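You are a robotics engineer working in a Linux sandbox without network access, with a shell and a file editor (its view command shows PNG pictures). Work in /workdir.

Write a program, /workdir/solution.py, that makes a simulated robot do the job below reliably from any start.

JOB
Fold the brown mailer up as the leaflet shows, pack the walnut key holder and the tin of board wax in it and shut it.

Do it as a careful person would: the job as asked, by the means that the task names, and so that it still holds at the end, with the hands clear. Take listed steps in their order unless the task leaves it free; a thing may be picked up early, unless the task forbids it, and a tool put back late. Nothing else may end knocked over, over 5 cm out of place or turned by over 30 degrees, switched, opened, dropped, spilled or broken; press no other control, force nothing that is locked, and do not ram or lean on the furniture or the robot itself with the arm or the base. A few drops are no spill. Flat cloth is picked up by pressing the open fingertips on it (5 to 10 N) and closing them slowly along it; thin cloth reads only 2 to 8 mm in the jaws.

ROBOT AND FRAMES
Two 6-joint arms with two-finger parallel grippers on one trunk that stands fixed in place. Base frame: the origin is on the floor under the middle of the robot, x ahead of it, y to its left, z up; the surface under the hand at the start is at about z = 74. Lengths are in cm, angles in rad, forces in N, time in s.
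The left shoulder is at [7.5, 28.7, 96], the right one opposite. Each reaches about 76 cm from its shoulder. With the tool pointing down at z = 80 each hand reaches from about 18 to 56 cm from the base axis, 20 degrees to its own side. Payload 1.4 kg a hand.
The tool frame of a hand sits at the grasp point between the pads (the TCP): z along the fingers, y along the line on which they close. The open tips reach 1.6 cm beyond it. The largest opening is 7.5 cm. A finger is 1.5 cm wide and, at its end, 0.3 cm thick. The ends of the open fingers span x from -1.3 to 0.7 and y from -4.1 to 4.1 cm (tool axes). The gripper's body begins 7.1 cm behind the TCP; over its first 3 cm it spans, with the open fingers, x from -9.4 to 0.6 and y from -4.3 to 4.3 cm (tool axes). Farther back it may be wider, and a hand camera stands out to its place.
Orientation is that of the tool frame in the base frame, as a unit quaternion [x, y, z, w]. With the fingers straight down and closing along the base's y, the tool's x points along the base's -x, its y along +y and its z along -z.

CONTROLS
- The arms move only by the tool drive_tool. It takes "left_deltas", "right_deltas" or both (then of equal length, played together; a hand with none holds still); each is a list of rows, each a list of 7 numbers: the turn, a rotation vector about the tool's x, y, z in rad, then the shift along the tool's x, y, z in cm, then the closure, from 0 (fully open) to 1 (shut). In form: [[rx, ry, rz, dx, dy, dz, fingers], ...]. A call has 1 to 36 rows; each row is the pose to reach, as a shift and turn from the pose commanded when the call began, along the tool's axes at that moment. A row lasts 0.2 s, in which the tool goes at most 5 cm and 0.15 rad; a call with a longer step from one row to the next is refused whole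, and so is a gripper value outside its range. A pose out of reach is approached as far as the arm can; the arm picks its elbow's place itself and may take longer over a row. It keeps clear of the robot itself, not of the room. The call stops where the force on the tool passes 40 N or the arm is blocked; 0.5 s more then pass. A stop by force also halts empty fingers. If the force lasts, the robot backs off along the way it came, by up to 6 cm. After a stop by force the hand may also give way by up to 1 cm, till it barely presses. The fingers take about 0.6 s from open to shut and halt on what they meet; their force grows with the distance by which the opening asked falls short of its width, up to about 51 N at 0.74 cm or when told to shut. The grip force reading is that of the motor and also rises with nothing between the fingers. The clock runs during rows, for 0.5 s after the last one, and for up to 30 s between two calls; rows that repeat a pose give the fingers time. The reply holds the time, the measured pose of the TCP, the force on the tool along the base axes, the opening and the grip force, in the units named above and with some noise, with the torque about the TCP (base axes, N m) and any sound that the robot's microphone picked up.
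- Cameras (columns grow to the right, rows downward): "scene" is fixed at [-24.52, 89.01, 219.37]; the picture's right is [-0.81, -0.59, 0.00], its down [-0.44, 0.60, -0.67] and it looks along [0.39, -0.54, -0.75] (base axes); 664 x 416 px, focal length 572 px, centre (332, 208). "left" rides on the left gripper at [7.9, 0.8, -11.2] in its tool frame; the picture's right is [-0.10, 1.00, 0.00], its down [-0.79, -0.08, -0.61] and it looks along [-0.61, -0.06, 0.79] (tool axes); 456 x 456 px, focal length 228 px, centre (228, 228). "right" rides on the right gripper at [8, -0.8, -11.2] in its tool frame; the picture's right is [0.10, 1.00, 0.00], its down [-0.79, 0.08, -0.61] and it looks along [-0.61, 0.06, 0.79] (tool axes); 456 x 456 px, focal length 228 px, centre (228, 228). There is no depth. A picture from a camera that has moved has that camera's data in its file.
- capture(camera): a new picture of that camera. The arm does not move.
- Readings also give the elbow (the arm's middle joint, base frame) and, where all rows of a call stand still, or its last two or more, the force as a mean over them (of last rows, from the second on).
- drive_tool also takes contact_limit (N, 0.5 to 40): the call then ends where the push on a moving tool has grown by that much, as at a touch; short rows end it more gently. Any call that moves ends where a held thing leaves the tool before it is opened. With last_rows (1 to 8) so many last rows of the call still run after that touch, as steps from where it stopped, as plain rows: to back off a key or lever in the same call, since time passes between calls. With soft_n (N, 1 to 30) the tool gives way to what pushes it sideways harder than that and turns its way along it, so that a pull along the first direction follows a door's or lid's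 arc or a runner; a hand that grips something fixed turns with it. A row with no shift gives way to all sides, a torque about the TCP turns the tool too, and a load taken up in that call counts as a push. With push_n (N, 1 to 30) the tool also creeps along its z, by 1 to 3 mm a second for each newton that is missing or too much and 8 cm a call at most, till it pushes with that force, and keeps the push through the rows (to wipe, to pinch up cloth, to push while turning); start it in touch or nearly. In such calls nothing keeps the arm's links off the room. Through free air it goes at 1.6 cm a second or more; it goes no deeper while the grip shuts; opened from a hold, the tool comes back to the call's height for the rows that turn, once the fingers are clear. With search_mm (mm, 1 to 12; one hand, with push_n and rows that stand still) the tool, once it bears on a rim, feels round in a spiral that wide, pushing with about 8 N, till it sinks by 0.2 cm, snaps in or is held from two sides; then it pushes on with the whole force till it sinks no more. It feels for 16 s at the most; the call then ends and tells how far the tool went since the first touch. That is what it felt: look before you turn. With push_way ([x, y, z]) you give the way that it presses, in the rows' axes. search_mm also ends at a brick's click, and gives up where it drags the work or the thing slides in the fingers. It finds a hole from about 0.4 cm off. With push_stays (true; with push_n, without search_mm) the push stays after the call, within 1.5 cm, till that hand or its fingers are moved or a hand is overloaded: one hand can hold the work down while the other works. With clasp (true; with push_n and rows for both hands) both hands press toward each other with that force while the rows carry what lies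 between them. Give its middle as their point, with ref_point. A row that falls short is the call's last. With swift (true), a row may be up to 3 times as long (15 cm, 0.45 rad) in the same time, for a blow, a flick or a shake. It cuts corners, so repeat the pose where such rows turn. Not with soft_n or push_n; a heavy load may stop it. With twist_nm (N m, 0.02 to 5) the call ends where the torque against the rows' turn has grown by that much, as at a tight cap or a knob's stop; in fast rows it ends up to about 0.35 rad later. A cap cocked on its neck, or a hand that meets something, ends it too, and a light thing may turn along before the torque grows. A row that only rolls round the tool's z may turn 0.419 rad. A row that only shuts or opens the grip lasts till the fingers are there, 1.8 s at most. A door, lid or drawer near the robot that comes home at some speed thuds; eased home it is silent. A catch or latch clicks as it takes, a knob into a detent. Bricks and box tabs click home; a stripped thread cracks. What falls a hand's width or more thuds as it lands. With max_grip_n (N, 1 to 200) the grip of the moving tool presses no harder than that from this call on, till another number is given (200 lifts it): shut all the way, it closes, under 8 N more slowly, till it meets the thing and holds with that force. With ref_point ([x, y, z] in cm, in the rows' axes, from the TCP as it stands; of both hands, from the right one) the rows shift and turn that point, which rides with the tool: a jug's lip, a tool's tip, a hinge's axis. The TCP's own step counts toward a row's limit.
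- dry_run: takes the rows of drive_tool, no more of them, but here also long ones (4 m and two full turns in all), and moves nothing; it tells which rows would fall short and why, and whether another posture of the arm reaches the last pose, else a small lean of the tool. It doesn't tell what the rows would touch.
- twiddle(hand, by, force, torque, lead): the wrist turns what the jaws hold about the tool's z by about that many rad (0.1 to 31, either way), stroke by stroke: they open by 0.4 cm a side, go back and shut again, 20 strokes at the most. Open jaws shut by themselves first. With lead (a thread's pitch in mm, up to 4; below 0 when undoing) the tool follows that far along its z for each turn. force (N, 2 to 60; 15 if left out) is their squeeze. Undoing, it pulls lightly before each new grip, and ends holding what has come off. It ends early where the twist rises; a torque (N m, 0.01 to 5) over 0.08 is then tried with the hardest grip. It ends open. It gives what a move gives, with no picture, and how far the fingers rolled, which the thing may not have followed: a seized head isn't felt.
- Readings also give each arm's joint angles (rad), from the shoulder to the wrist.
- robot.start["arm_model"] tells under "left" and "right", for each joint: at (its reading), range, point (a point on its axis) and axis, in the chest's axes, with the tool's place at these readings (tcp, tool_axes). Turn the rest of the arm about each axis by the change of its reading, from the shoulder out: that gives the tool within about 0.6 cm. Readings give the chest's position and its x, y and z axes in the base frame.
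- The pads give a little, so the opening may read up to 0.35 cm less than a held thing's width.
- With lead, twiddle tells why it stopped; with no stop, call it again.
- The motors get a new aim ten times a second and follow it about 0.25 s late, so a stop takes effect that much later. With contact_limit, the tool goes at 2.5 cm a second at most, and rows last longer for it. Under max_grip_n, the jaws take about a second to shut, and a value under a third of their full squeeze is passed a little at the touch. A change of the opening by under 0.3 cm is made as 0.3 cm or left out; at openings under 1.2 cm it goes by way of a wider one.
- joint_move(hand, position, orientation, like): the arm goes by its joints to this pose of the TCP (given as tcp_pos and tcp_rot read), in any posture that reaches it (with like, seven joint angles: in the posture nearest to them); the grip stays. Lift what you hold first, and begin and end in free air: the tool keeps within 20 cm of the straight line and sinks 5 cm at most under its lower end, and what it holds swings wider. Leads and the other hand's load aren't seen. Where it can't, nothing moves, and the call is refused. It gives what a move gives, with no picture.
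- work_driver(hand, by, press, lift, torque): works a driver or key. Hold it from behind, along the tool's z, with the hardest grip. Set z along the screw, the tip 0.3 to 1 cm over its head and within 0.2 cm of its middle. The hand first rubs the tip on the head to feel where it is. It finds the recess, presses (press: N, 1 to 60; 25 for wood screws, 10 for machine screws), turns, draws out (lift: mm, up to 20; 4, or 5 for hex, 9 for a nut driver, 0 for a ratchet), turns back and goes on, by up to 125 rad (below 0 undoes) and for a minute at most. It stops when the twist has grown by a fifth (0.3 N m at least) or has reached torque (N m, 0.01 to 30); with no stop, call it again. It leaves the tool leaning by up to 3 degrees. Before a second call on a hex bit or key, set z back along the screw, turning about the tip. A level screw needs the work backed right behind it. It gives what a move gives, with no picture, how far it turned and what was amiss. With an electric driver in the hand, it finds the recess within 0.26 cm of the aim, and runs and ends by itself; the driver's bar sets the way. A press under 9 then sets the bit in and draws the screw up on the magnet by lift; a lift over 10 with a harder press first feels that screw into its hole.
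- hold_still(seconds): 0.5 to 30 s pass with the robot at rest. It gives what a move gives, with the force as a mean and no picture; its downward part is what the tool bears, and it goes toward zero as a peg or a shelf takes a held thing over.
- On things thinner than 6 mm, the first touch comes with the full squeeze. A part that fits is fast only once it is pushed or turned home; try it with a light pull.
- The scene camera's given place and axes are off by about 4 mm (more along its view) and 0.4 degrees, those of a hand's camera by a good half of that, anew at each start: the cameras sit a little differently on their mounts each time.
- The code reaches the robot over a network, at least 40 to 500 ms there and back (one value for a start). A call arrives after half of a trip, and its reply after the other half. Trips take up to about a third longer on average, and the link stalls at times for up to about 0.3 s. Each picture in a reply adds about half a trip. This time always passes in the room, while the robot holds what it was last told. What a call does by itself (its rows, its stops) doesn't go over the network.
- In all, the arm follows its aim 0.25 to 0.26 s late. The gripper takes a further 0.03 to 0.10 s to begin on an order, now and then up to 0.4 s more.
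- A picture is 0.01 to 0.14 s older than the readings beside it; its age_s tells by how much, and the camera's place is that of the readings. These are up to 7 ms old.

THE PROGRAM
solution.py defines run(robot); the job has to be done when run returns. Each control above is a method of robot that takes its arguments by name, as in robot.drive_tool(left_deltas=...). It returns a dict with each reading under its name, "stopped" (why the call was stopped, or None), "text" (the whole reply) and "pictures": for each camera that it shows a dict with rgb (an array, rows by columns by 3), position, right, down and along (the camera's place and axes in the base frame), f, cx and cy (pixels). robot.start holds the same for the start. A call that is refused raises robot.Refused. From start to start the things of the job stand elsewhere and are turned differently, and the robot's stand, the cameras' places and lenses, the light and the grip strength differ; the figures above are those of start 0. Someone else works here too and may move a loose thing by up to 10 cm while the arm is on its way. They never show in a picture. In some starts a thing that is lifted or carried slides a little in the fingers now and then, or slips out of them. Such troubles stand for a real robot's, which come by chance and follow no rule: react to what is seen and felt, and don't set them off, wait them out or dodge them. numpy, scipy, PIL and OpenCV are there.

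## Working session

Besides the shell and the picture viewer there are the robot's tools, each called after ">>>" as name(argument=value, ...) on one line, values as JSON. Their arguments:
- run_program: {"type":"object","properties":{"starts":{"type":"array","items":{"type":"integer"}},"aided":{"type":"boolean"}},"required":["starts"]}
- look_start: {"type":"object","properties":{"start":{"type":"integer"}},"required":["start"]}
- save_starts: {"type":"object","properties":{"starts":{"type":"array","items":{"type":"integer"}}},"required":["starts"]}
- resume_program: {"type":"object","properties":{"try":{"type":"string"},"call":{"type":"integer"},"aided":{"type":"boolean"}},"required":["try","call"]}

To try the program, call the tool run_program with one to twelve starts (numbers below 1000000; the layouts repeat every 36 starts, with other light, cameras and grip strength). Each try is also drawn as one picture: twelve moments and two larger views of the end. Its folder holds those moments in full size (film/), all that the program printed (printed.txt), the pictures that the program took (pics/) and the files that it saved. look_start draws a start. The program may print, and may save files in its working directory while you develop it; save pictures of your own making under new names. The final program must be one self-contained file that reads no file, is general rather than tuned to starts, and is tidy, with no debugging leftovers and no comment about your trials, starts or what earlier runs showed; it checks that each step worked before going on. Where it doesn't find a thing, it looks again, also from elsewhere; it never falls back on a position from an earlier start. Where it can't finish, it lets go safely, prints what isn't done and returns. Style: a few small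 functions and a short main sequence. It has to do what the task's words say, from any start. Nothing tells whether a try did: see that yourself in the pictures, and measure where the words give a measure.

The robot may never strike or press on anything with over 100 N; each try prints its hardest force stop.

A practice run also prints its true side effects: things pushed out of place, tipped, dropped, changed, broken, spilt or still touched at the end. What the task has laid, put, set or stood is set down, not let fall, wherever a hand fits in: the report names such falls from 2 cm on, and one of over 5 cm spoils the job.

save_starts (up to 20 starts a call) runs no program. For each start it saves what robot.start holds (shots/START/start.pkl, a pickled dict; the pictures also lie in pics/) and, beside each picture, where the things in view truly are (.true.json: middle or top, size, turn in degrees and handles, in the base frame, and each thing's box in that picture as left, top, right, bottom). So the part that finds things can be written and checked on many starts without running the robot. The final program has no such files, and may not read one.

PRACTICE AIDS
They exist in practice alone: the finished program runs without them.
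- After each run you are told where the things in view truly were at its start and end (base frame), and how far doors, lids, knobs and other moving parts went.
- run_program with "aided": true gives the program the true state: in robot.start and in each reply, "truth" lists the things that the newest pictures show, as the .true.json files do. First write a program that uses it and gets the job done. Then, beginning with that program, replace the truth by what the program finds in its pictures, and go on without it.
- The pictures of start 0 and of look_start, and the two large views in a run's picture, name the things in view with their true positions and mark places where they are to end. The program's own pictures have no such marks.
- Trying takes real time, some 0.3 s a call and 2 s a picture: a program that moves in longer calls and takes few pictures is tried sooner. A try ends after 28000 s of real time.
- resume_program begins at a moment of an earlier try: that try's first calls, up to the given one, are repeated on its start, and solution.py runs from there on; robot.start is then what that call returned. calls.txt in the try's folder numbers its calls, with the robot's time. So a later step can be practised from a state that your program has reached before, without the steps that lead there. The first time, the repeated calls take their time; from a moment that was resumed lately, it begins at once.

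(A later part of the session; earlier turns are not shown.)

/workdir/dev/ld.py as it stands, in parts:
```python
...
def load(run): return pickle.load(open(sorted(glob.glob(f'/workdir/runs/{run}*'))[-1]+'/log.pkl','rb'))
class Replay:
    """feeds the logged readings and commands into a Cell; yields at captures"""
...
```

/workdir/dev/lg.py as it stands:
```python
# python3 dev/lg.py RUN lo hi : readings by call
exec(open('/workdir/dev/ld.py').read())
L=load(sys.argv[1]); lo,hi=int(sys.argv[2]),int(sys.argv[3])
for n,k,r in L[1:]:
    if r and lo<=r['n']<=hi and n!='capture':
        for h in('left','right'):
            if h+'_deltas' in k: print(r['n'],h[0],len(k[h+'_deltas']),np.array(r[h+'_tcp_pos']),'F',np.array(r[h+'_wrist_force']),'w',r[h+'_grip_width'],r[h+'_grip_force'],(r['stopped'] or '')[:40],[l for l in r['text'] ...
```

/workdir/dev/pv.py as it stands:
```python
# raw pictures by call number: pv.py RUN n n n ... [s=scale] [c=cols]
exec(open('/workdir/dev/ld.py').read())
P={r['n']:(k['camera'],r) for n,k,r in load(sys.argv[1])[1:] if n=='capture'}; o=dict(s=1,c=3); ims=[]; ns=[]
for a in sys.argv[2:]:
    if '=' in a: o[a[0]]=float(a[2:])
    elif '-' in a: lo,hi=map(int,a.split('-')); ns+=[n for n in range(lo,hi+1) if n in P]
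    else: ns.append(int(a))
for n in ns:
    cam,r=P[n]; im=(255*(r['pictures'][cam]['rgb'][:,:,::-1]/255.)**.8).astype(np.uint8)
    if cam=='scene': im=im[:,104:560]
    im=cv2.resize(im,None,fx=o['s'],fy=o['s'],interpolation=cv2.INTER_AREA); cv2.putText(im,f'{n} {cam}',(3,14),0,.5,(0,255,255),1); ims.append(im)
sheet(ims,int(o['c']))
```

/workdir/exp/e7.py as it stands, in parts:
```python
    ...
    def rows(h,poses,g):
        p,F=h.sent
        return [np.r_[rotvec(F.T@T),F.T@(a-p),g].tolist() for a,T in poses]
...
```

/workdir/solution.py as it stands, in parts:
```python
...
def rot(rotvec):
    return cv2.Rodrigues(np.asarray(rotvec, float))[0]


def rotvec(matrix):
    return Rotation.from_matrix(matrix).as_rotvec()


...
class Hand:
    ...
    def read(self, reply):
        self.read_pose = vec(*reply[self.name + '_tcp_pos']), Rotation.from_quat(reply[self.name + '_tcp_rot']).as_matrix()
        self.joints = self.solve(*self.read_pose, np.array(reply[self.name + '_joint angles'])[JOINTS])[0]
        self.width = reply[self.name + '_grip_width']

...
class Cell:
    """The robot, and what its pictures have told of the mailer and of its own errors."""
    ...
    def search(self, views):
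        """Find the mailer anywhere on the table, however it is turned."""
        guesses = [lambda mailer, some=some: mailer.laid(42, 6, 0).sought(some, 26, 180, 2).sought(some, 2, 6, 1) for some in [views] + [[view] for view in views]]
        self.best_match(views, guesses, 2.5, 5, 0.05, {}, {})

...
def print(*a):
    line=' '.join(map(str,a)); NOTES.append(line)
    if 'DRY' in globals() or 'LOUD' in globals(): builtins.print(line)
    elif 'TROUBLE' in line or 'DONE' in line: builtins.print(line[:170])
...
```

>>> run_program(starts=[21,5,33,6], aided=true)

```text
start 21: the program ran to its end; ended at 875 s after 438 calls; force stops 0; side effects: none; picture: runs/076_start21/film.png
truly, at the start (base frame, cm): brown mailer middle [45.2, 4.4, 74.1], turned 102.0 degrees; walnut key holder middle [40.9, 31.3, 74.9], turned -176.0 degrees; brown mailer inside top [44.8, 4.4, 74.3], turned 102.0 degrees; tin of board wax middle [48.1, -31.6, 74.9], turned -64.0 degrees; brown mailer right back ear middle [34.0, 14.5, 74.1], turned to 0.0 degrees (shut 90.0, open 0.0); brown mailer right wall top middle [41.8, 20.6, 74.1], turned to 0.0 degrees (shut 90.0, open 0.0); brown mailer right inner wall middle [41.1, 24.0, 74.1], turned to 0.0 degrees (shut 90.0, open 0.0); brown mailer right outer wall middle [42.5, 17.2, 74.1], turned to -0.0 degrees (shut 90.0, open 0.0); brown mailer right lid wing middle [25.3, 11.6, 74.1], turned to 0.0 degrees (shut 90.0, open 0.0); brown mailer right front ear middle [51.5, 18.1, 74.1], turned to -0.0 degrees (shut 90.0, open 0.0); brown mailer back wall middle [36.3, 2.6, 74.1], turned to -0.0 degrees (shut 90.0, open 0.0); brown mailer lid middle [27.6, 0.8, 74.1], turned to -0.0 degrees (shut 90.0, open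 0.0); brown mailer front wall middle [54.0, 6.3, 74.1], turned to 0.0 degrees (shut 90.0, open 0.0); brown mailer tuck flap middle [19.2, -0.9, 74.1], turned to -0.0 degrees (shut 90.0, open 0.0); brown mailer left back ear middle [38.9, -9.2, 74.1], turned to 0.0 degrees (shut 90.0, open 0.0); brown mailer left lid wing middle [29.7, -10.0, 74.1], turned to 0.0 degrees (shut 90.0, open 0.0)
truly, at the end (base frame, cm): brown mailer middle [39.1, 5.4, 74.1], turned -90.0 degrees; walnut key holder middle [34.6, 46.1, 74.9], turned 180.0 degrees; brown mailer inside top [39.5, 5.4, 74.3], turned -90.0 degrees; tin of board wax middle [48.1, -31.6, 74.9], turned -64.0 degrees; brown mailer right lid wing middle [45.1, -5.6, 86.3], turned to 0.6 degrees (shut 90.0, open 0.0); brown mailer left lid wing middle [44.7, 16.4, 86.3], turned to 7.5 degrees (shut 90.0, open 0.0); brown mailer tuck flap middle [45.1, 5.4, 94.7], turned to 0.0 degrees (shut 90.0, open 0.0); brown mailer right wall top middle [39.1, -4.2, 80.4], turned to 93.4 degrees (shut 90.0, open 0.0); brown mailer left wall top middle [39.0, 14.9, 80.5], turned to 89.3 degrees (shut 90.0, open 0.0); brown mailer right outer wall middle [39.1, -4.5, 77.3], turned to 89.6 degrees (shut 90.0, open 0.0); brown mailer right inner wall middle [39.1, -3.8, 77.3], turned to 85.9 degrees (shut 90.0, open 0.0); brown mailer lid middle [45.1, 5.4, 86.2], turned to -0.1 degrees (shut 90.0, open 0.0); brown mailer left outer wall middle [39.0, 15.2, 77.3], turned to 89.6 degrees (shut 90.0, open 0.0); brown mailer left inner wall middle [39.0, 14.5, 77.4], turned to 90.0 degrees (shut 90.0, open 0.0); brown mailer front wall middle [33.1, 5.3, 77.3], turned to 89.5 degrees (shut 90.0, open 0.0); brown mailer back wall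 middle [45.0, 5.4, 77.3], turned to 89.6 degrees (shut 90.0, open 0.0)
truly, parts that move: brown mailer right back ear turns from 90 (shut) to 0 (open) degrees: 0 at the start, -10.9 to 151.4 on the way, 89.5 at the end; brown mailer right wall top turns from 90 (shut) to 0 (open) degrees: 0 at the start, 0 to 93.8 on the way, 93.4 at the end; brown mailer right inner wall turns from 90 (shut) to 0 (open) degrees: 0 at the start, 0 to 107.2 on the way, 85.9 at the end; brown mailer right outer wall turns from 90 (shut) to 0 (open) degrees: -0 at the start, -0 to 90.4 on the way, 89.6 at the end; brown mailer right lid wing turns from 90 (shut) to 0 (open) degrees: 0 at the start, 0 to 0.6 on the way, 0.6 at the end; brown mailer right front ear turns from 90 (shut) to 0 (open) degrees: -0 at the start, -73.9 to 153.9 on the way, 89.5 at the end; brown mailer back wall turns from 90 (shut) to 0 (open) degrees: -0 at the start, -0.3 to 147.9 on the way, 89.6 at the end; brown mailer lid turns from 90 (shut) to 0 (open) degrees: -0 at the start, -2.1 to 3.2 on the way, -0.1 at the end
[89] TROUBLE left hand out of reach, approached as far as the arm can: row 8 (row 8: the arm would meet the other arm; short by 0.5 cm and 0.157 rad) ['fold_front:1110', 
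[338] TROUBLE stopped in row 18 (right hand): the arm was blocked; the commanded pose is now the measured one ['fold_side:1310', 'seat_side:1286', 'move:650']
[367] TROUBLE stopped in row 18 (right hand): the arm was blocked; the commanded pose is now the measured one ['fold_side:1310', 'seat_side:1286', 'move:650']
[397] TROUBLE stopped in row 18 (right hand): the arm was blocked; the commanded pose is now the measured one ['fold_side:1310', 'seat_side:1286', 'move:650']
[427] TROUBLE stopped in row 18 (right hand): the arm was blocked; the commanded pose is now the measured one ['fold_side:1310', 'seat_side:1286', 'move:650']
[435] TROUBLE fold side fails ['work:1630']

start 5: the program ran to its end; ended at 829 s after 353 calls; force stops 1, the hardest at 40 N; side effects: none; picture: runs/076_start5/film.png
truly, at the start (base frame, cm): brown mailer middle [39.5, 19.5, 74.1], turned -85.0 degrees; walnut key holder middle [22.4, 40.7, 74.9], turned -7.0 degrees; brown mailer inside top [39.9, 19.5, 74.3], turned -85.0 degrees; tin of board wax middle [34.6, -20.8, 74.9], turned 111.0 degrees; brown mailer left front ear middle [29.7, 30.9, 74.1], turned to -0.0 degrees (shut 90.0, open 0.0); brown mailer front wall middle [30.5, 18.8, 74.1], turned to 0.0 degrees (shut 90.0, open 0.0); brown mailer right front ear middle [31.6, 6.7, 74.1], turned to -0.0 degrees (shut 90.0, open 0.0); brown mailer left outer wall middle [38.5, 32.5, 74.1], turned to -0.0 degrees (shut 90.0, open 0.0); brown mailer left wall top middle [38.2, 35.9, 74.1], turned to 0.0 degrees (shut 90.0, open 0.0); brown mailer right inner wall middle [41.1, -0.4, 74.1], turned to 0.0 degrees (shut 90.0, open 0.0); brown mailer right wall top middle [40.8, 3.1, 74.1], turned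 to 0.0 degrees (shut 90.0, open 0.0); brown mailer left inner wall middle [38.0, 39.4, 74.1], turned to 0.0 degrees (shut 90.0, open 0.0); brown mailer right outer wall middle [40.6, 6.5, 74.1], turned to -0.0 degrees (shut 90.0, open 0.0); brown mailer left back ear middle [47.5, 32.3, 74.1], turned to 0.0 degrees (shut 90.0, open 0.0); brown mailer back wall middle [48.6, 20.2, 74.1], turned to -0.0 degrees (shut 90.0, open 0.0); brown mailer right back ear middle [49.4, 8.1, 74.1], turned to 0.0 degrees (shut 90.0, open 0.0)
truly, at the end (base frame, cm): brown mailer middle [39.3, 24.2, 74.1], turned -87.0 degrees; walnut key holder middle [22.3, 49.0, 74.9], turned -1.0 degrees; brown mailer inside top [39.7, 24.2, 74.3], turned -87.0 degrees; tin of board wax middle [35.2, -34.2, 74.9], turned 151.0 degrees; brown mailer left inner wall middle [38.7, 36.2, 81.7], turned to 81.7 degrees (shut 90.0, open 0.0); brown mailer left lid wing middle [47.4, 35.7, 85.9], turned to 2.3 degrees (shut 90.0, open 0.0); brown mailer left wall top middle [38.6, 38.3, 79.3], turned to 4.9 degrees (shut 90.0, open 0.0); brown mailer right lid wing middle [48.6, 13.7, 85.9], turned to 0.5 degrees (shut 90.0, open 0.0); brown mailer right front ear middle [36.5, 14.0, 77.2], turned to 77.8 degrees (shut 90.0, open 0.0); brown mailer left front ear middle [35.5, 33.7, 77.2], turned to 86.3 degrees (shut 90.0, open 0.0); brown mailer left outer wall middle [38.7, 36.1, 76.6], turned to 49.8 degrees (shut 90.0, open 0.0); brown mailer left back ear middle [42.6, 34.3, 77.6], turned to 81.4 degrees (shut 90.0, open 0.0); brown mailer right back ear middle [43.7, 14.4, 77.5], turned to 77.3 degrees (shut 90.0, open 0.0); brown mailer right inner wall middle [40.4, 4.3, 74.3], turned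 to 1.1 degrees (shut 90.0, open 0.0); brown mailer right wall top middle [40.2, 7.8, 74.2], turned to 1.0 degrees (shut 90.0, open 0.0); brown mailer tuck flap middle [50.7, 24.8, 93.9], turned to 0.0 degrees (shut 90.0, open 0.0)
truly, parts that move: brown mailer left front ear turns from 90 (shut) to 0 (open) degrees: -0 at the start, -74.7 to 147.2 on the way, 86.3 at the end; brown mailer front wall turns from 90 (shut) to 0 (open) degrees: 0 at the start, 0 to 160.2 on the way, 89.5 at the end; brown mailer right front ear turns from 90 (shut) to 0 (open) degrees: -0 at the start, -74.7 to 147.6 on the way, 77.8 at the end; brown mailer left outer wall turns from 90 (shut) to 0 (open) degrees: -0 at the start, -0.2 to 89.9 on the way, 49.8 at the end; brown mailer left wall top turns from 90 (shut) to 0 (open) degrees: 0 at the start, -15.8 to 72 on the way, 4.9 at the end; brown mailer right inner wall turns from 90 (shut) to 0 (open) degrees: 0 at the start, -0.2 to 2.8 on the way, 1.1 at the end; brown mailer right wall top turns from 90 (shut) to 0 (open) degrees: 0 at the start, -0.2 to 3.4 on the way, 1 at the end; brown mailer left inner wall turns from 90 (shut) to 0 (open) degrees: 0 at the start, 0 to 143.5 on the way, 81.7 at the end
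[250] TROUBLE the side wall has sprung back ['fold_side:1309', 'roll_side:1278']
[275] TROUBLE stopped in row 22 (left hand): the force on the tool passed its limit at 40 N (the readings are from after the stop); the commanded pose is now the me ['fol
[316] TROUBLE the tabs do not click home ['fold_side:1310', 'seat_side:1291']
[344] TROUBLE the side wall has sprung back ['fold_side:1309', 'roll_side:1278']
[350] TROUBLE fold side fails ['work:1630']

start 33: the program ran to its end; ended at 1031 s after 529 calls; force stops 0; side effects: none; picture: runs/076_start33/film.png
truly, at the start (base frame, cm): brown mailer middle [36.1, 10.6, 74.1], turned -107.0 degrees; walnut key holder middle [45.8, 49.0, 74.9], turned 167.0 degrees; brown mailer inside top [36.5, 10.5, 74.3], turned -107.0 degrees; tin of board wax middle [23.8, -29.0, 74.9], turned 170.0 degrees; brown mailer right wall top middle [31.2, -5.2, 74.1], turned to 0.0 degrees (shut 90.0, open 0.0); brown mailer right inner wall middle [30.2, -8.4, 74.1], turned to 0.0 degrees (shut 90.0, open 0.0); brown mailer right outer wall middle [32.3, -1.8, 74.1], turned to -0.0 degrees (shut 90.0, open 0.0); brown mailer right back ear middle [41.1, -3.6, 74.1], turned to 0.0 degrees (shut 90.0, open 0.0); brown mailer right front ear middle [24.0, 1.6, 74.1], turned to -0.0 degrees (shut 90.0, open 0.0); brown mailer right lid wing middle [50.1, -5.2, 74.1], turned to 0.0 degrees (shut 90.0, open 0.0); brown mailer back wall middle [44.7, 7.9, 74.1], turned to -0.0 degrees (shut 90.0, open 0.0); brown mailer front wall middle [27.4, 13.2, 74.1], turned to 0.0 degrees (shut 90.0, open 0.0); brown mailer lid middle [53.2, 5.3, 74.1], turned to -0.0 degrees (shut 90.0, open 0.0); brown mailer tuck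 flap middle [61.4, 2.8, 74.1], turned to -0.0 degrees (shut 90.0, open 0.0); brown mailer left back ear middle [48.1, 19.6, 74.1], turned to 0.0 degrees (shut 90.0, open 0.0); brown mailer left outer wall middle [39.9, 23.0, 74.1], turned to -0.0 degrees (shut 90.0, open 0.0)
truly, at the end (base frame, cm): brown mailer middle [40.1, 5.4, 74.1], turned -90.0 degrees; walnut key holder middle [42.6, 5.5, 75.2], turned 90.0 degrees; brown mailer inside top [40.5, 5.4, 74.3], turned -90.0 degrees; tin of board wax middle [23.8, -29.0, 74.9], turned 170.0 degrees; brown mailer left lid wing middle [45.7, 16.4, 86.3], turned to 9.9 degrees (shut 90.0, open 0.0); brown mailer right lid wing middle [46.0, -5.6, 86.3], turned to 0.1 degrees (shut 90.0, open 0.0); brown mailer right wall top middle [40.0, -4.1, 80.4], turned to 92.9 degrees (shut 90.0, open 0.0); brown mailer left wall top middle [40.1, 14.9, 80.5], turned to 89.9 degrees (shut 90.0, open 0.0); brown mailer tuck flap middle [46.0, 5.4, 94.7], turned to 0.1 degrees (shut 90.0, open 0.0); brown mailer right outer wall middle [40.0, -4.4, 77.3], turned to 89.6 degrees (shut 90.0, open 0.0); brown mailer left outer wall middle [40.1, 15.3, 77.3], turned to 89.6 degrees (shut 90.0, open 0.0); brown mailer right inner wall middle [40.0, -3.7, 77.3], turned to 86.4 degrees (shut 90.0, open 0.0); brown mailer left inner wall middle [40.1, 14.6, 77.4], turned to 89.5 degrees (shut 90.0, open 0.0); brown mailer lid middle [46.0, 5.4, 86.2], turned to 0.2 degrees (shut 90.0, open 0.0); brown mailer front wall middle [34.1, 5.4, 77.3], turned to 89.5 degrees (shut 90.0, open 0.0); brown mailer back wall middle [46.0, 5.4, 77.3], turned to 89.6 degrees (shut 90.0, open 0.0)
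truly, parts that move: brown mailer right wall top turns from 90 (shut) to 0 (open) degrees: 0 at the start, 0 to 94.1 on the way, 92.9 at the end; brown mailer right inner wall turns from 90 (shut) to 0 (open) degrees: 0 at the start, 0 to 111.8 on the way, 86.4 at the end; brown mailer right outer wall turns from 90 (shut) to 0 (open) degrees: -0 at the start, -0.2 to 90.4 on the way, 89.6 at the end; brown mailer right back ear turns from 90 (shut) to 0 (open) degrees: 0 at the start, -27.8 to 146.9 on the way, 89.5 at the end; brown mailer right front ear turns from 90 (shut) to 0 (open) degrees: -0 at the start, -70.9 to 148.5 on the way, 89.5 at the end; brown mailer right lid wing turns from 90 (shut) to 0 (open) degrees: 0 at the start, 0 to 0.1 on the way, 0.1 at the end; brown mailer back wall turns from 90 (shut) to 0 (open) degrees: -0 at the start, -0.3 to 148.2 on the way, 89.6 at the end; brown mailer front wall turns from 90 (shut) to 0 (open) degrees: 0 at the start, 0 to 159.3 on the way, 89.5 at the end
[268] TROUBLE stopped in row 18 (right hand): the arm was blocked; the commanded pose is now the measured one ['fold_side:1310', 'seat_side:1286', 'move:650']
[298] TROUBLE stopped in row 18 (right hand): the arm was blocked; the commanded pose is now the measured one ['fold_side:1310', 'seat_side:1286', 'move:650']
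[328] TROUBLE stopped in row 18 (right hand): the arm was blocked; the commanded pose is now the measured one ['fold_side:1310', 'seat_side:1286', 'move:650']
[422] TROUBLE the tin is not found again ['pack:1411', 'park:1398', 'pick:1365']
[453] TROUBLE the tin is not found again ['pack:1412', 'pick:1365']
[493] TROUBLE the tin is not found again ['pack:1412', 'pick:1365']
[523] TROUBLE the tin is not found again ['pack:1412', 'pick:1365']
[526] TROUBLE pack fails ['work:1630']

start 6: the program ran to its end; ended at 199 s after 100 calls; force stops 0; side effects: none; picture: runs/076_start6/film.png
truly, at the start (base frame, cm): brown mailer middle [34.1, 23.3, 74.1], turned -55.0 degrees; walnut key holder middle [36.2, 57.5, 74.9], turned -48.0 degrees; brown mailer inside top [34.4, 23.5, 74.3], turned -55.0 degrees; tin of board wax middle [34.4, -6.8, 74.9], turned 121.0 degrees; brown mailer right front ear middle [33.8, 8.3, 74.1], turned to -0.0 degrees (shut 90.0, open 0.0); brown mailer front wall middle [26.7, 18.1, 74.1], turned to 0.0 degrees (shut 90.0, open 0.0); brown mailer right outer wall middle [41.6, 12.7, 74.1], turned to -0.0 degrees (shut 90.0, open 0.0); brown mailer right wall top middle [43.6, 9.8, 74.1], turned to 0.0 degrees (shut 90.0, open 0.0); brown mailer right inner wall middle [45.6, 7.0, 74.1], turned to 0.0 degrees (shut 90.0, open 0.0); brown mailer left inner wall middle [22.6, 39.6, 74.1], turned to 0.0 degrees (shut 90.0, open 0.0); brown mailer left wall top middle [24.6, 36.8, 74.1], turned to 0.0 degrees (shut 90.0, open 0.0); brown mailer left front ear middle [19.8, 28.1, 74.1], turned to -0.0 degrees (shut 90.0, open 0.0); brown mailer left outer wall middle [26.6, 33.9, 74.1], turned to -0.0 degrees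 (shut 90.0, open 0.0); brown mailer right back ear middle [48.4, 18.6, 74.1], turned to 0.0 degrees (shut 90.0, open 0.0); brown mailer left back ear middle [34.4, 38.4, 74.1], turned to 0.0 degrees (shut 90.0, open 0.0); brown mailer back wall middle [41.5, 28.5, 74.1], turned to -0.0 degrees (shut 90.0, open 0.0)
truly, at the end (base frame, cm): brown mailer middle [43.4, 20.0, 74.2], turned -56.0 degrees; walnut key holder middle [36.2, 57.5, 74.9], turned -48.0 degrees; brown mailer inside top [43.7, 20.2, 74.3], turned -56.0 degrees; tin of board wax middle [34.8, -34.0, 74.9], turned 162.0 degrees; brown mailer left inner wall middle [32.3, 36.5, 74.2], turned to -0.0 degrees (shut 90.0, open 0.0); brown mailer left wall top middle [34.2, 33.7, 74.2], turned to -0.0 degrees (shut 90.0, open 0.0); brown mailer left outer wall middle [36.1, 30.8, 74.2], turned to 0.0 degrees (shut 90.0, open 0.0); brown mailer left back ear middle [44.0, 35.0, 74.2], turned to 0.1 degrees (shut 90.0, open 0.0); brown mailer right front ear middle [42.8, 5.0, 74.6], turned to 0.0 degrees (shut 90.0, open 0.0); brown mailer left front ear middle [29.3, 25.1, 74.6], turned to 0.0 degrees (shut 90.0, open 0.0); brown mailer front wall middle [35.9, 15.0, 74.6], turned to 8.4 degrees (shut 90.0, open 0.0); brown mailer left lid wing middle [52.2, 39.2, 74.2], turned to 0.1 degrees (shut 90.0, open 0.0); brown mailer right outer wall middle [50.7, 9.2, 74.2], turned to -0.0 degrees (shut 90.0, open 0.0); brown mailer right wall top middle [52.6, 6.3, 74.2], turned to 0.0 degrees (shut 90.0, open 0.0); brown mailer right inner wall middle [54.5, 3.5, 74.2], turned to 0.0 degrees (shut 90.0, open 0.0); brown mailer back wall middle [50.9, 25.1, 74.2], turned to -0.0 degrees (shut 90.0, open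 0.0)
truly, parts that move: brown mailer right front ear turns from 90 (shut) to 0 (open) degrees: -0 at the start, -0 to -0 on the way, 0 at the end; brown mailer front wall turns from 90 (shut) to 0 (open) degrees: 0 at the start, 0 to 30.9 on the way, 8.4 at the end; brown mailer right outer wall turns from 90 (shut) to 0 (open) degrees: -0 at the start, -0 to 0.1 on the way, -0 at the end; brown mailer right wall top turns from 90 (shut) to 0 (open) degrees: 0 at the start, 0 to 0 on the way, 0 at the end; brown mailer right inner wall turns from 90 (shut) to 0 (open) degrees: 0 at the start, 0 to 0 on the way, 0 at the end; brown mailer left inner wall turns from 90 (shut) to 0 (open) degrees: 0 at the start, 0 to 0 on the way, -0 at the end; brown mailer left wall top turns from 90 (shut) to 0 (open) degrees: 0 at the start, 0 to 0 on the way, -0 at the end; brown mailer left front ear turns from 90 (shut) to 0 (open) degrees: -0 at the start, -0 to -0 on the way, 0 at the end
[57] TROUBLE stopped in row 10 (right hand): the arm was blocked (hand on something outside); the commanded pose is now the measured one ['fold_front:1110', 'scoop_front:
[68] TROUBLE stopped in row 10 (right hand): the arm was blocked (hand on something outside); the commanded pose is now the measured one ['fold_front:1110', 'scoop_front:
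[79] TROUBLE stopped in row 10 (right hand): the arm was blocked (hand on something outside); the commanded pose is now the measured one ['fold_front:1110', 'scoop_front:
[90] TROUBLE stopped in row 10 (right hand): the arm was blocked (hand on something outside); the commanded pose is now the measured one ['fold_front:1110', 'scoop_front:
[97] TROUBLE fold front fails ['work:1630']
```

```bash
cd /workdir; sed -n '1286p' runs/076_start21/solution.py | cut -c1-160; python3 - <<'E'
exec(open('/workdir/dev/ld.py').read())
def lagged(run,lo,hi):
    L=load(run); R=Replay(L); c=Cell(R)
    for n,k,r in L[1:]:
        if n!='drive_tool': continue
        for h,hd in c.hands.items():
            if h+'_deltas' in k:
                p,Q=hd.sent; rows=np.array(k[h+'_deltas']); m=re.search(r'stopped in row (\d+)',r['stopped'] or '')
                row=rows[int(m[1])-1] if m else rows[-1]; hd.sent=(p+Q@row[3:6],Q@rot(row[:3])); hd.read(r)
                lag=hd.sent[0]-hd.read_pose[0]; ang=np.linalg.norm(rotvec(hd.sent[1]@hd.read_pose[1].T))
                if lo<=r['n']<=hi and (np.linalg.norm(lag)>2.2 or m): print(run,r['n'],h[0],len(rows),'lag',lag.round(1),round(np.linalg.norm(lag),1),'ang %.2f'%ang,'F',r[h+'_wrist_force'],(r['stopped'] or '')[:70])
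            if r['stopped']: hd.read(r); hd.sent=hd.read_pose
lagged('076_start21',0,370); lagged('076_start6',0,70)
E
```

```text
        cell.move({hand: [dict(pose, push=-force * UP, rows=4) for force in (4, 12, most, most)]}, 1)
076_start21 34 l 7 lag [-1.6  1.  -1.7] 2.5 ang 0.07 F [0.4, -0.5, 8.2] 
076_start21 34 r 7 lag [-2.5 -1.5 -3. ] 4.2 ang 0.11 F [-0.1, -0.4, 11.7] 
076_start21 35 r 27 lag [-4.8 -1.4 -2.8] 5.7 ang 0.18 F [4.2, 0.2, 5.1] 
076_start21 41 l 7 lag [-2.1  0.5 -1.8] 2.8 ang 0.07 F [1.4, 0.8, 9.1] 
076_start21 41 r 7 lag [-3.1 -2.2 -4.1] 5.6 ang 0.15 F [0.7, -0.9, 9.3] 
076_start21 42 r 26 lag [-5.1 -1.4 -2.9] 6.1 ang 0.19 F [4.3, -0.4, 5.4] 
076_start21 48 l 7 lag [-2.   0.4 -1.7] 2.7 ang 0.08 F [0.6, 1.1, 9.4] 
076_start21 48 r 7 lag [-2.9 -2.4 -4.3] 5.7 ang 0.15 F [0.3, -0.7, 7.6] 
076_start21 49 r 26 lag [-5.1 -1.5 -2.9] 6.1 ang 0.18 F [4.2, -0.3, 6.6] 
076_start21 55 l 7 lag [-2.2  0.3 -1.9] 2.9 ang 0.08 F [-0.1, 0.6, 10.7] 
076_start21 55 r 7 lag [-2.9 -2.3 -4.4] 5.8 ang 0.15 F [-2.7, -0.7, 8.3] 
076_start21 56 r 26 lag [-5.  -1.4 -2.9] 5.9 ang 0.19 F [4.4, -0.4, 5.2] 
076_start21 62 l 7 lag [-2.2  0.4 -1.9] 2.9 ang 0.08 F [-0.3, -0.4, 7.9] 
076_start21 62 r 7 lag [-2.9 -2.4 -4.3] 5.8 ang 0.14 F [-0.5, -0.1, 7.3] 
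076_start21 63 r 26 lag [-5.2 -1.6 -3. ] 6.2 ang 0.19 F [4.8, 0.4, 5.4] 
076_start21 69 l 7 lag [-2.5  0.5 -2.1] 3.2 ang 0.09 F [-1.8, 2.2, 9.9] 
076_start21 69 r 7 lag [-2.8 -2.2 -4. ] 5.4 ang 0.14 F [-0.9, 0.2, 7.7] 
076_start21 70 r 26 lag [-5.6 -1.7 -3.3] 6.7 ang 0.22 F [5.3, 0.3, 6.5] 
076_start21 82 l 8 lag [-2.   0.7 -6.7] 7.0 ang 0.07 F [-0.4, -1.1, 27.0] 
076_start21 83 l 4 lag [-1.6  0.7 -6.2] 6.4 ang 0.07 F [-0.3, -0.5, 25.5] 
076_start21 84 l 8 lag [-1.4  0.6 -5.6] 5.8 ang 0.06 F [0.2, -1.9, 23.7] 
076_start21 85 l 14 lag [-0.2  3.3 -7.2] 7.9 ang 0.14 F [-1.5, -1.3, 24.4] 
076_start21 90 l 12 lag [-2.2 -2.3 -1.7] 3.6 ang 0.57 F [-0.3, 0.2, -1.2] 
076_start21 91 l 15 lag [-9.5 -5.3  5.3] 12.1 ang 0.58 F [2.8, 0.4, 1.0] 
076_start21 95 l 16 lag [ 1.4 -0.8  5. ] 5.3 ang 0.41 F [0.3, 0.5, 0.9] 
076_start21 96 l 7 lag [0.5 0.3 2.8] 2.9 ang 0.34 F [-0.3, 0.6, 8.8] 
076_start21 96 r 7 lag [-2.9 -1.9 -4. ] 5.3 ang 0.13 F [-0.3, -0.9, 8.7] 
076_start21 97 l 26 lag [ 2.  -1.   7.7] 8.0 ang 0.42 F [-2.9, 0.1, 2.2] 
076_start21 97 r 26 lag [-5.8 -1.8 -3.5] 7.0 ang 0.22 F [5.0, -0.7, 5.7] 
076_start21 98 l 8 lag [-1.2 -2.2  8.6] 8.9 ang 0.43 F [1.0, -1.3, -1.0] 
076_start21 101 l 6 lag [ 1.1 -1.1  5.5] 5.7 ang 0.41 F [0.8, 1.9, 1.3] 
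076_start21 102 l 7 lag [0.3 0.1 3.4] 3.5 ang 0.34 F [-0.1, 0.8, 7.2] 
076_start21 102 r 7 lag [-2.7 -2.3 -3.9] 5.2 ang 0.14 F [-1.8, -0.6, 9.2] 
076_start21 103 l 26 lag [ 2.3 -0.6  7.3] 7.6 ang 0.43 F [-4.1, 0.4, 2.7] 
076_start21 103 r 26 lag [-5.8 -2.1 -3.8] 7.3 ang 0.23 F [4.0, 0.3, 7.0] 
076_start21 104 l 8 lag [-1.1 -2.   8. ] 8.3 ang 0.43 F [0.0, 0.4, -0.5] 
076_start21 107 l 6 lag [ 1.1 -1.   5.7] 5.9 ang 0.41 F [1.1, 0.6, 1.7] 
076_start21 108 l 7 lag [0.3 0.1 3.6] 3.6 ang 0.34 F [0.6, 0.4, 8.0] 
076_start21 108 r 7 lag [-2.7 -2.5 -3.9] 5.3 ang 0.14 F [-0.4, 0.5, 8.4] 
076_start21 109 l 26 lag [ 2.4 -0.8  7.1] 7.6 ang 0.43 F [-4.4, 0.7, 4.2] 
076_start21 109 r 26 lag [-5.6 -2.6 -3.8] 7.3 ang 0.23 F [4.5, 0.3, 5.1] 
076_start21 110 l 7 lag [-1.  -2.2  8. ] 8.4 ang 0.43 F [-0.5, -1.0, -1.4] 
076_start21 114 l 12 lag [ 2.3 -0.7 -1.8] 3.0 ang 0.42 F [-1.3, 1.6, 0.5] 
076_start21 116 r 10 lag [-6.5 -5.6 -8.2] 11.8 ang 0.33 F [-1.3, -1.1, 19.0] 
076_start21 119 l 4 lag [ 2.5  0.2 -1.9] 3.2 ang 0.41 F [-1.0, -0.8, 1.2] 
076_start21 120 l 3 lag [ 2.4  0.1 -1.8] 3.0 ang 0.41 F [0.0, 0.3, -0.7] 
076_start21 121 l 3 lag [ 2.5 -0.  -1.7] 3.0 ang 0.42 F [-0.6, 0.9, -0.6] 
076_start21 122 l 8 lag [ 2.6 -0.2 -0.3] 2.6 ang 0.43 F [0.0, -2.2, -0.6] 
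076_start21 123 l 12 lag [1.9 0.5 2.3] 3.0 ang 0.48 F [-2.3, -3.8, -0.4] 
076_start21 126 l 7 lag [2.5 0.4 2.8] 3.8 ang 0.52 F [-1.3, -4.2, 0.3] 
076_start21 127 l 6 lag [ 1.7 -1.7  1.3] 2.7 ang 0.43 F [2.3, 0.1, 0.4] 
076_start21 136 l 28 lag [3.1 0.6 0.6] 3.2 ang 0.47 F [-4.7, -1.3, 5.9] 
076_start21 141 l 11 lag [-1.5 -1.6 -0.8] 2.4 ang 0.43 F [1.2, -0.1, -0.6] 
076_start21 142 l 11 lag [-6.3 -3.6  2.4] 7.6 ang 0.43 F [0.1, -0.4, -1.4] 
076_start21 145 l 4 lag [-6.6 -3.4  1.4] 7.6 ang 0.41 F [1.4, -0.3, 0.7] 
076_start21 162 l 20 lag [-0.  -1.6  4.5] 4.7 ang 0.40 F [-0.5, 0.4, 1.2] 
076_start21 166 l 6 lag [ 1.2 -1.   4.2] 4.5 ang 0.40 F [-0.2, 0.3, 0.6] 
076_start21 167 l 6 lag [ 1.  -0.8  3.8] 4.0 ang 0.41 F [-1.5, -1.2, 2.1] 
076_start21 170 l 8 lag [-0.  -1.3  4.1] 4.3 ang 0.42 F [2.1, 3.1, -1.2] 
076_start21 175 l 19 lag [ 1.1 -0.3  2.3] 2.6 ang 0.43 F [2.3, -0.1, 0.5] 
076_start21 178 l 32 lag [ 0.3  2.4 -2.4] 3.4 ang 0.40 F [-2.7, 4.2, 15.5] 
076_start21 181 l 27 lag [ 0.6 -1.   6.4] 6.5 ang 0.40 F [-4.2, -1.4, -0.2] 
076_start21 182 l 11 lag [-0.8 -1.6  8.2] 8.4 ang 0.43 F [2.6, 0.9, -0.3] 
076_start21 183 l 11 lag [-6.3 -3.   0.7] 7.0 ang 0.43 F [1.0, 1.1, 1.2] 
076_start21 186 l 3 lag [-6.2 -2.8  0.8] 6.9 ang 0.44 F [2.7, 0.7, 1.0] 
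076_start21 189 l 11 lag [ 1.8 -0.4  3. ] 3.5 ang 0.41 F [0.8, 0.7, 2.1] 
076_start21 190 l 10 lag [-0.3  3.6 -2.1] 4.2 ang 0.39 F [-0.3, 0.2, 20.1] 
076_start21 192 r 17 lag [ 0.1 -1.  -3.1] 3.3 ang 0.04 F [-6.5, -2.9, 13.1] 
076_start21 193 r 4 lag [ 0.4 -1.5 -3.5] 3.8 ang 0.04 F [-9.6, -2.2, 16.1] 
076_start21 194 r 4 lag [ 0.6 -1.9 -3.8] 4.3 ang 0.05 F [-8.8, -0.8, 17.9] 
076_start21 195 r 4 lag [ 0.6 -2.1 -3.6] 4.2 ang 0.05 F [-9.7, -1.1, 18.5] 
076_start21 199 l 12 lag [ 0.4 -1.4  4.6] 4.8 ang 0.43 F [0.4, -0.9, -1.1] 
076_start21 201 l 10 lag [-6.2 -3.   1.3] 7.0 ang 0.43 F [0.3, -0.6, -0.1] 
076_start21 213 r 4 lag [-2.4 -2.8 -2.6] 4.5 ang 0.15 F [1.5, 1.1, 7.4] 
076_start21 216 l 25 lag [ 1.  -1.5  9.1] 9.3 ang 0.44 F [4.1, 2.2, -1.2] 
076_start21 217 l 31 lag [ 1.8 -1.   5.1] 5.5 ang 0.44 F [-2.3, 0.2, 1.5] 
076_start21 218 l 22 lag [-0.7 -1.3  6.1] 6.3 ang 0.44 F [-1.0, 0.1, -1.7] 
076_start21 221 l 10 lag [ 0.2 -1.6  6.3] 6.5 ang 0.42 F [2.9, 0.9, 0.0] 
076_start21 222 l 24 lag [ 1.8 -0.8  5.3] 5.6 ang 0.43 F [-1.6, -0.5, 1.6] 
076_start21 223 l 20 lag [-0.4 -1.4  6.1] 6.3 ang 0.44 F [-0.5, 0.3, -1.1] 
076_start21 228 l 15 lag [-0.1 -1.5  3.3] 3.6 ang 0.43 F [0.8, -0.7, -1.2] 
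076_start21 232 l 11 lag [-1.8 -1.9  2.9] 3.9 ang 0.44 F [0.2, -0.7, -0.9] 
076_start21 234 l 7 lag [-6.3 -3.2  1.4] 7.2 ang 0.43 F [0.8, 0.0, -0.7] 
076_start21 265 l 11 lag [-0.6 -1.4  1.7] 2.3 ang 0.44 F [0.1, -0.1, -2.6] 
076_start21 267 l 8 lag [-6.5 -3.   1.8] 7.4 ang 0.44 F [0.6, -0.4, -1.3] 
076_start21 278 r 11 lag [-1.4 -1.  -2.2] 2.8 ang 0.07 F [-0.5, -1.4, 5.5] 
076_start21 279 r 3 lag [-3.6 -2.7 -4.6] 6.5 ang 0.19 F [-2.3, -1.1, 10.6] 
076_start21 282 l 16 lag [ 0.5 -1.1  3.6] 3.8 ang 0.41 F [-0.5, 0.1, 0.9] 
076_start21 283 r 6 lag [-1.6 -1.  -1.9] 2.7 ang 0.08 F [-1.9, 1.0, 4.6] 
076_start21 286 l 12 lag [ 0.9 -1.   5. ] 5.2 ang 0.41 F [1.0, 1.8, -1.6] 
076_start21 287 r 5 lag [-3.3 -2.5 -4.4] 6.0 ang 0.20 F [-2.8, -2.4, 10.1] 
076_start21 290 r 6 lag [-2.9 -2.3 -3.2] 4.9 ang 0.17 F [-2.4, -2.0, 5.9] 
076_start21 291 l 14 lag [-0.2 -1.4  3.5] 3.8 ang 0.42 F [1.0, 1.1, 0.1] 
076_start21 292 r 5 lag [-3.3 -2.2 -3.6] 5.3 ang 0.18 F [-0.9, 0.4, 9.6] 
076_start21 293 l 32 lag [ 0.6 -0.3  2.6] 2.7 ang 0.46 F [0.7, 0.7, -0.5] stopped in row 25 (left hand): the held thing left the tool; the comma
076_start21 294 r 8 lag [-3.3 -2.1 -3.6] 5.3 ang 0.18 F [1.5, 1.6, 6.4] 
076_start21 295 l 13 lag [-5.7  2.1 -3.1] 6.8 ang 0.22 F [3.1, -3.2, 8.3] 
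076_start21 301 l 18 lag [-5.2  3.1 -7.5] 9.6 ang 0.35 F [0.5, -0.5, 24.9] 
076_start21 326 l 6 lag [-2.6  0.9 -2. ] 3.4 ang 0.12 F [-2.2, 2.9, 9.8] 
076_start21 330 l 3 lag [-2.7  0.9 -2. ] 3.5 ang 0.12 F [-1.3, 1.5, 9.2] 
076_start21 332 r 13 lag [-3.9 -3.8 -3.4] 6.5 ang 0.20 F [1.7, 3.6, 6.9] 
076_start21 338 r 18 lag [ -8.5  -8.4 -11.9] 16.9 ang 0.58 F [-0.6, -0.2, 1.7] stopped in row 18 (right hand): the arm was blocked; the commanded pos
076_start21 359 l 3 lag [-2.7  0.8 -1.9] 3.4 ang 0.11 F [-3.3, 1.2, 10.0] 
076_start21 361 r 13 lag [-4.3 -3.5 -3.6] 6.6 ang 0.20 F [3.5, 3.0, 8.0] 
076_start21 367 r 18 lag [ -8.7  -8.2 -11.6] 16.7 ang 0.58 F [-0.9, -0.3, 2.2] stopped in row 18 (right hand): the arm was blocked; the commanded pos
076_start6 36 l 7 lag [-1.7 -0.5 -1.5] 2.4 ang 0.06 F [-0.3, 0.6, 9.4] 
076_start6 36 r 7 lag [-2.5 -3.1 -4.5] 6.0 ang 0.15 F [1.2, -0.2, 10.6] 
076_start6 37 r 26 lag [-5.8 -2.4 -4.8] 7.9 ang 0.24 F [4.0, -2.2, 6.7] 
076_start6 48 l 8 lag [-1.9 -0.8 -3.3] 3.9 ang 0.10 F [-3.4, 0.5, 24.6] 
076_start6 49 l 4 lag [-1.4 -1.  -3.1] 3.6 ang 0.11 F [-2.7, 1.3, 22.3] 
076_start6 50 l 8 lag [-1.4 -1.2 -3.2] 3.7 ang 0.12 F [-3.3, 0.4, 22.1] 
076_start6 51 l 14 lag [ 3.8 -0.2 -5.3] 6.5 ang 0.19 F [-5.5, 0.5, 23.9] 
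076_start6 57 r 10 lag [ -7.5  -8.3 -10.8] 15.5 ang 0.43 F [1.3, 1.1, -0.8] stopped in row 10 (right hand): the arm was blocked (hand on something
076_start6 68 r 10 lag [ -7.8  -8.4 -11. ] 15.8 ang 0.44 F [1.0, 0.6, 0.0] stopped in row 10 (right hand): the arm was blocked (hand on something
076_start6 69 l 11 lag [-3.1  0.3  4.2] 5.2 ang 0.01 F [1.6, -1.6, -1.1] 
```

```bash
cd /workdir; python3 - <<'E'
exec(open('/workdir/dev/ld.py').read())
out=[]
for d in sorted(glob.glob('runs/0[5-7]*')):
    try: L=pickle.load(open(d+'/log.pkl','rb'))
    except Exception: continue
    last={h:L[0][2] for h in('left','right')}
    for n,k,r in L[1:]:
        if n!='drive_tool': continue
        for h in last:
            if h+'_deltas' in k and np.linalg.norm(last[h][h+'_wrist_force'])<5:
                p,Q=np.array(last[h][h+'_tcp_pos']),Rotation.from_quat(last[h][h+'_tcp_rot']).as_matrix(); row=np.array(k[h+'_deltas'][-1])
                lag=np.linalg.norm(p+Q@row[3:6]-r[h+'_tcp_pos']); ang=np.linalg.norm(rotvec(Q@rot(row[:3])@Rotation.from_quat(r[h+'_tcp_rot']).as_matrix().T))
                if lag>11.5 and ('block' in str(r['stopped']) or (not r['stopped'] and np.linalg.norm(r[h+'_wrist_force'])>12)): out.append((round(lag,1),round(ang,2),d[5:8],r['n'],h[0],'B' if r['stopped'] else round(np.linalg.norm(r[h+'_wrist_force'])),str(r.get('heard') or '')))
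            last[h]=r
for o in sorted(out)[::max(1,len(out)//36)]: print(*o)
E
```

```text
11.9 0.32 066 146 r 20 
11.9 0.33 076 116 r 19 
12.2 0.35 076 45 r 21 
12.5 0.35 068 53 r 22 
13.1 0.47 060 261 r 23 
13.9 0.39 076 68 r 19 
14.7 0.52 076 358 r 26 
15.5 0.44 076 57 r B 
15.8 0.45 076 68 r B 
15.9 0.44 076 79 r B 
15.9 0.57 076 427 r B 
16.1 0.58 076 367 r B 
16.2 0.57 076 338 r B 
16.3 0.57 076 298 r B 
16.3 0.59 076 397 r B 
16.5 0.6 076 328 r B 
16.6 0.59 076 268 r B 
18.9 0.66 069 275 r 12 
```

```bash
cd /workdir; grep -n 'SOUND\|TROUBLE\|==' runs/076_start33/notes.txt | cut -c1-110 | sed -n '7,24p'; echo; sed -n '/fold_side/,$p;' runs/076_start5/notes.txt | head -0; awk -F'[][]' '$2>215 || /SOUND/' runs/076_start5/notes.txt | cut -c1-250
```

```text
31:   SOUND 225 heard: click, click
33:[238] == fold_side_l: [42.9  8.7  0.1] -101 t0 true [42.9  8.4  0.1] -101 t0 q[398  34] Rfe=78/78 Rbe=88/77
36:   SOUND 262 heard: click, click
38:[268] TROUBLE stopped in row 18 (right hand): the arm was blocked; the commanded pose is now the measured o
39:[276] == fold_side_r: [39.6  7.   0.1] -90 t1 true [39.6  6.5  0.1] -91 t0 q[386  37] Rfe=78/90 Ri=93/86
41:[298] TROUBLE stopped in row 18 (right hand): the arm was blocked; the commanded pose is now the measured o
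42:[306] == fold_side_r: [39.1  5.9  0.1] -90 t0 true [39.1  5.4  0.1] -90 t0 q[464  19] Rfe=78/90 Ri=94/86
44:[328] TROUBLE stopped in row 18 (right hand): the arm was blocked; the commanded pose is now the measured o
45:[336] == fold_side_r: [38.8  5.3  0.1] -92 t1 true [38.8  4.8  0.1] -92 t0 q[427  14] Rfe=79/90 Ri=95/86
47:[366] == fold_side_r: [40.2  6.   0.1] -90 t1 true [40.1  5.4  0.1] -90 t0 q[387   9] 
49:[388] == pack_l: [40.1  6.1  0.1] -90 t1 true [40.1  5.4  0.1] -90 t0 q[382  24] 
51:[422] TROUBLE the tin is not found again ['pack:1411', 'park:1398', 'pick:1365']
52:[425] == pack_r: [40.1  6.   0.1] -90 t0 true [40.1  5.4  0.1] -90 t0 q[401  12] 
53:[453] TROUBLE the tin is not found again ['pack:1412', 'pick:1365']
54:[456] == pack_r: [40.   6.   0.1] -90 t0 true [40.1  5.4  0.1] -90 t0 q[398  16] 
55:[493] TROUBLE the tin is not found again ['pack:1412', 'pick:1365']
56:[496] == pack_r: [40.1  6.1  0.1] -90 t0 true [40.1  5.4  0.1] -90 t0 q[412  11] 
57:[523] TROUBLE the tin is not found again ['pack:1412', 'pick:1365']

edge 14.4 bench [40. 14.]
   at key holder [22.3 39.4] 173 [([22.4, 40.7, 74.9], -7.0)]
   seen key holder [22.3 41.5] 174 [([22.4, 40.7, 74.9], -7.0)]
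[220] == turn_ears_in_r: [40.4 14.1  0.2] -91 t0 true [40.8 14.   0.1] -91 t0 q[460   7] back=66/66 Rfe=78/78 Rbe=73/77 Lfe=78/78 Lbe=81/81
[236] tilted: [40.5 14.2  1.7] -90 t9 true [40.8 14.   1.7] -90 t9 q[145   4] front=86/86 Rfe=78/78 Lfe=78/78 Lbe=81/81
[240] raised: [40.4 14.5  0.4] -91 t1 true [40.8 14.1  0.4] -90 t1 q[102  15] front=87/86 Rfe=78/78 Lfe=78/78 Lbe=81/81 | tip [-20.2  -1.    3.3] F [2. 1. 0.] w 0.0
[250] rolled: [39.8 14.7  0.2] -89 t0 true [40.1 14.6  0.2] -89 t0 q[171  39] front=87/86 Rfe=78/78 Lfe=78/81 Lbe=81/81 Lo=50/51 Lt=90/41 Li=90/63 | tip [-9.9 -4.4  9.2] F [ 0. -1.  3.] w 3.99
[250] TROUBLE the side wall has sprung back ['fold_side:1309', 'roll_side:1278']
[258] == fold_side_l: [39.9 14.9  0.1] -89 t1 true [40.1 14.9  0.1] -88 t0 q[350  48] front=87/86 back=81/91 Rfe=78/78 Rbe=88/77 Lfe=78/81 Lbe=81/81 Lo=49/51 Lt=90/41 Li=93/63
[275] TROUBLE stopped in row 22 (left hand): the force on the tool passed its limit at 40 N (the readings are from after the stop); the commanded pose is now the me ['fold_side:1309', 'roll_side:1267', 'move:650']
[284] == fold_side_l: [40.  16.   0.1] -90 t0 true [40.1 16.1  0.1] -89 t0 q[458  31] front=85/83 back=82/92 Rfe=78/78 Rbe=88/77 Lfe=78/87 Lbe=81/81 Lo=47/51 Lt=21/4 Li=65/77
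[307] rolled: [40.4 20.6  0.1] -89 t1 true [39.2 20.   3.7] -86 t16 q[273 250] Rfe=79/78 Ro=0/10 Lfe=78/88 Lbe=81/89 Lo=108/67 Lt=91/-8 Li=90/121 | tip [-6.8 -2.2  9.6] F [ 3. -7. 13.] w 5.68
[316] TROUBLE the tabs do not click home ['fold_side:1310', 'seat_side:1291']
[322] == fold_side_l: [37.2 24.8  0.3] -85 t0 true [37.7 25.   0.1] -86 t0 q[403  32] back=70/92 Rfe=79/78 Rbe=88/77 Ro=1/10 Lfe=78/80 Lbe=82/81 Lo=94/46 Lt=90/-4 Li=161/77
[344] rolled: [38.8 24.4  0.2] -87 t1 true [39.2 24.   0.1] -87 t0 q[184  50] Rfe=78/78 Lfe=78/86 Lo=50/50 Lt=90/5 Li=90/82 | tip [-9.1 -4.7 11.4] F [-1. -3.  6.] w 3.99
[344] TROUBLE the side wall has sprung back ['fold_side:1309', 'roll_side:1278']
[350] == fold_side_l: [39.1 24.2  0.1] -87 t0 true [39.3 24.2  0.1] -87 t0 q[402  39] back=79/92 Rfe=78/78 Rbe=88/77 Lfe=78/86 Lbe=82/81 Lo=48/50 Lt=90/5 Li=21/82
[350] TROUBLE fold side fails ['work:1630']
[353] end: [39.1 24.2  0.1] -87 t0 true [39.3 24.2  0.1] -87 t0 q[402  39] back=79/92 Rfe=78/78 Rbe=88/77 Lfe=78/86 Lbe=82/81 Lo=48/50 Lt=90/5 Li=21/82
```

```bash
cd /workdir; python3 dev/pv.py 076_start33 389-402 s=0.66 c=4; cp view/a.png view/b.png; python3 dev/lg.py 076_start5 237 250 | cut -c1-110;  python3 dev/pv.py 076_start5 239-250 s=0.9 c=4
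```

```text
237 l 12 [38.95 35.64 78.65] F [ 1.1  2.5 -1.5] w 0.0 42.5  []
238 r 6 [42.13  5.48 78.93] F [-0.1 -4.1  9.2] w 0.2 60.2  []
241 r 6 [43.25  5.19 79.56] F [-1.7 -1.3  7. ] w 0.2 59.8  []
242 l 14 [39.07 25.98 81.41] F [ 1.7  3.  -0.8] w 7.29 0.0  []
243 r 5 [42.32  5.67 79.  ] F [-0.7 -0.3  8.2] w 0.2 60.8  []
244 l 32 [40.11 23.11 77.55] F [-1.  -0.8 -0.7] w 3.0 0.5 stopped in row 26 (left hand): the held  []
245 l 7 [38.99 24.05 77.06] F [ 3.8 -2.4  0. ] w 0.86 59.9  []
245 r 7 [41.94  6.05 78.99] F [-0.8  1.   7.9] w 0.2 60.1  []
246 l 13 [38.65 24.18 76.82] F [ 1.5 -2.8  9.3] w 0.99 6.3  []
247 l 6 [39.06 24.14 77.02] F [ 3.3 -2.  -2.5] w 0.89 60.4  []
248 l 12 [34.92 24.49 85.02] F [-0.9  0.2 -2.2] w 3.99 0.1  []
```

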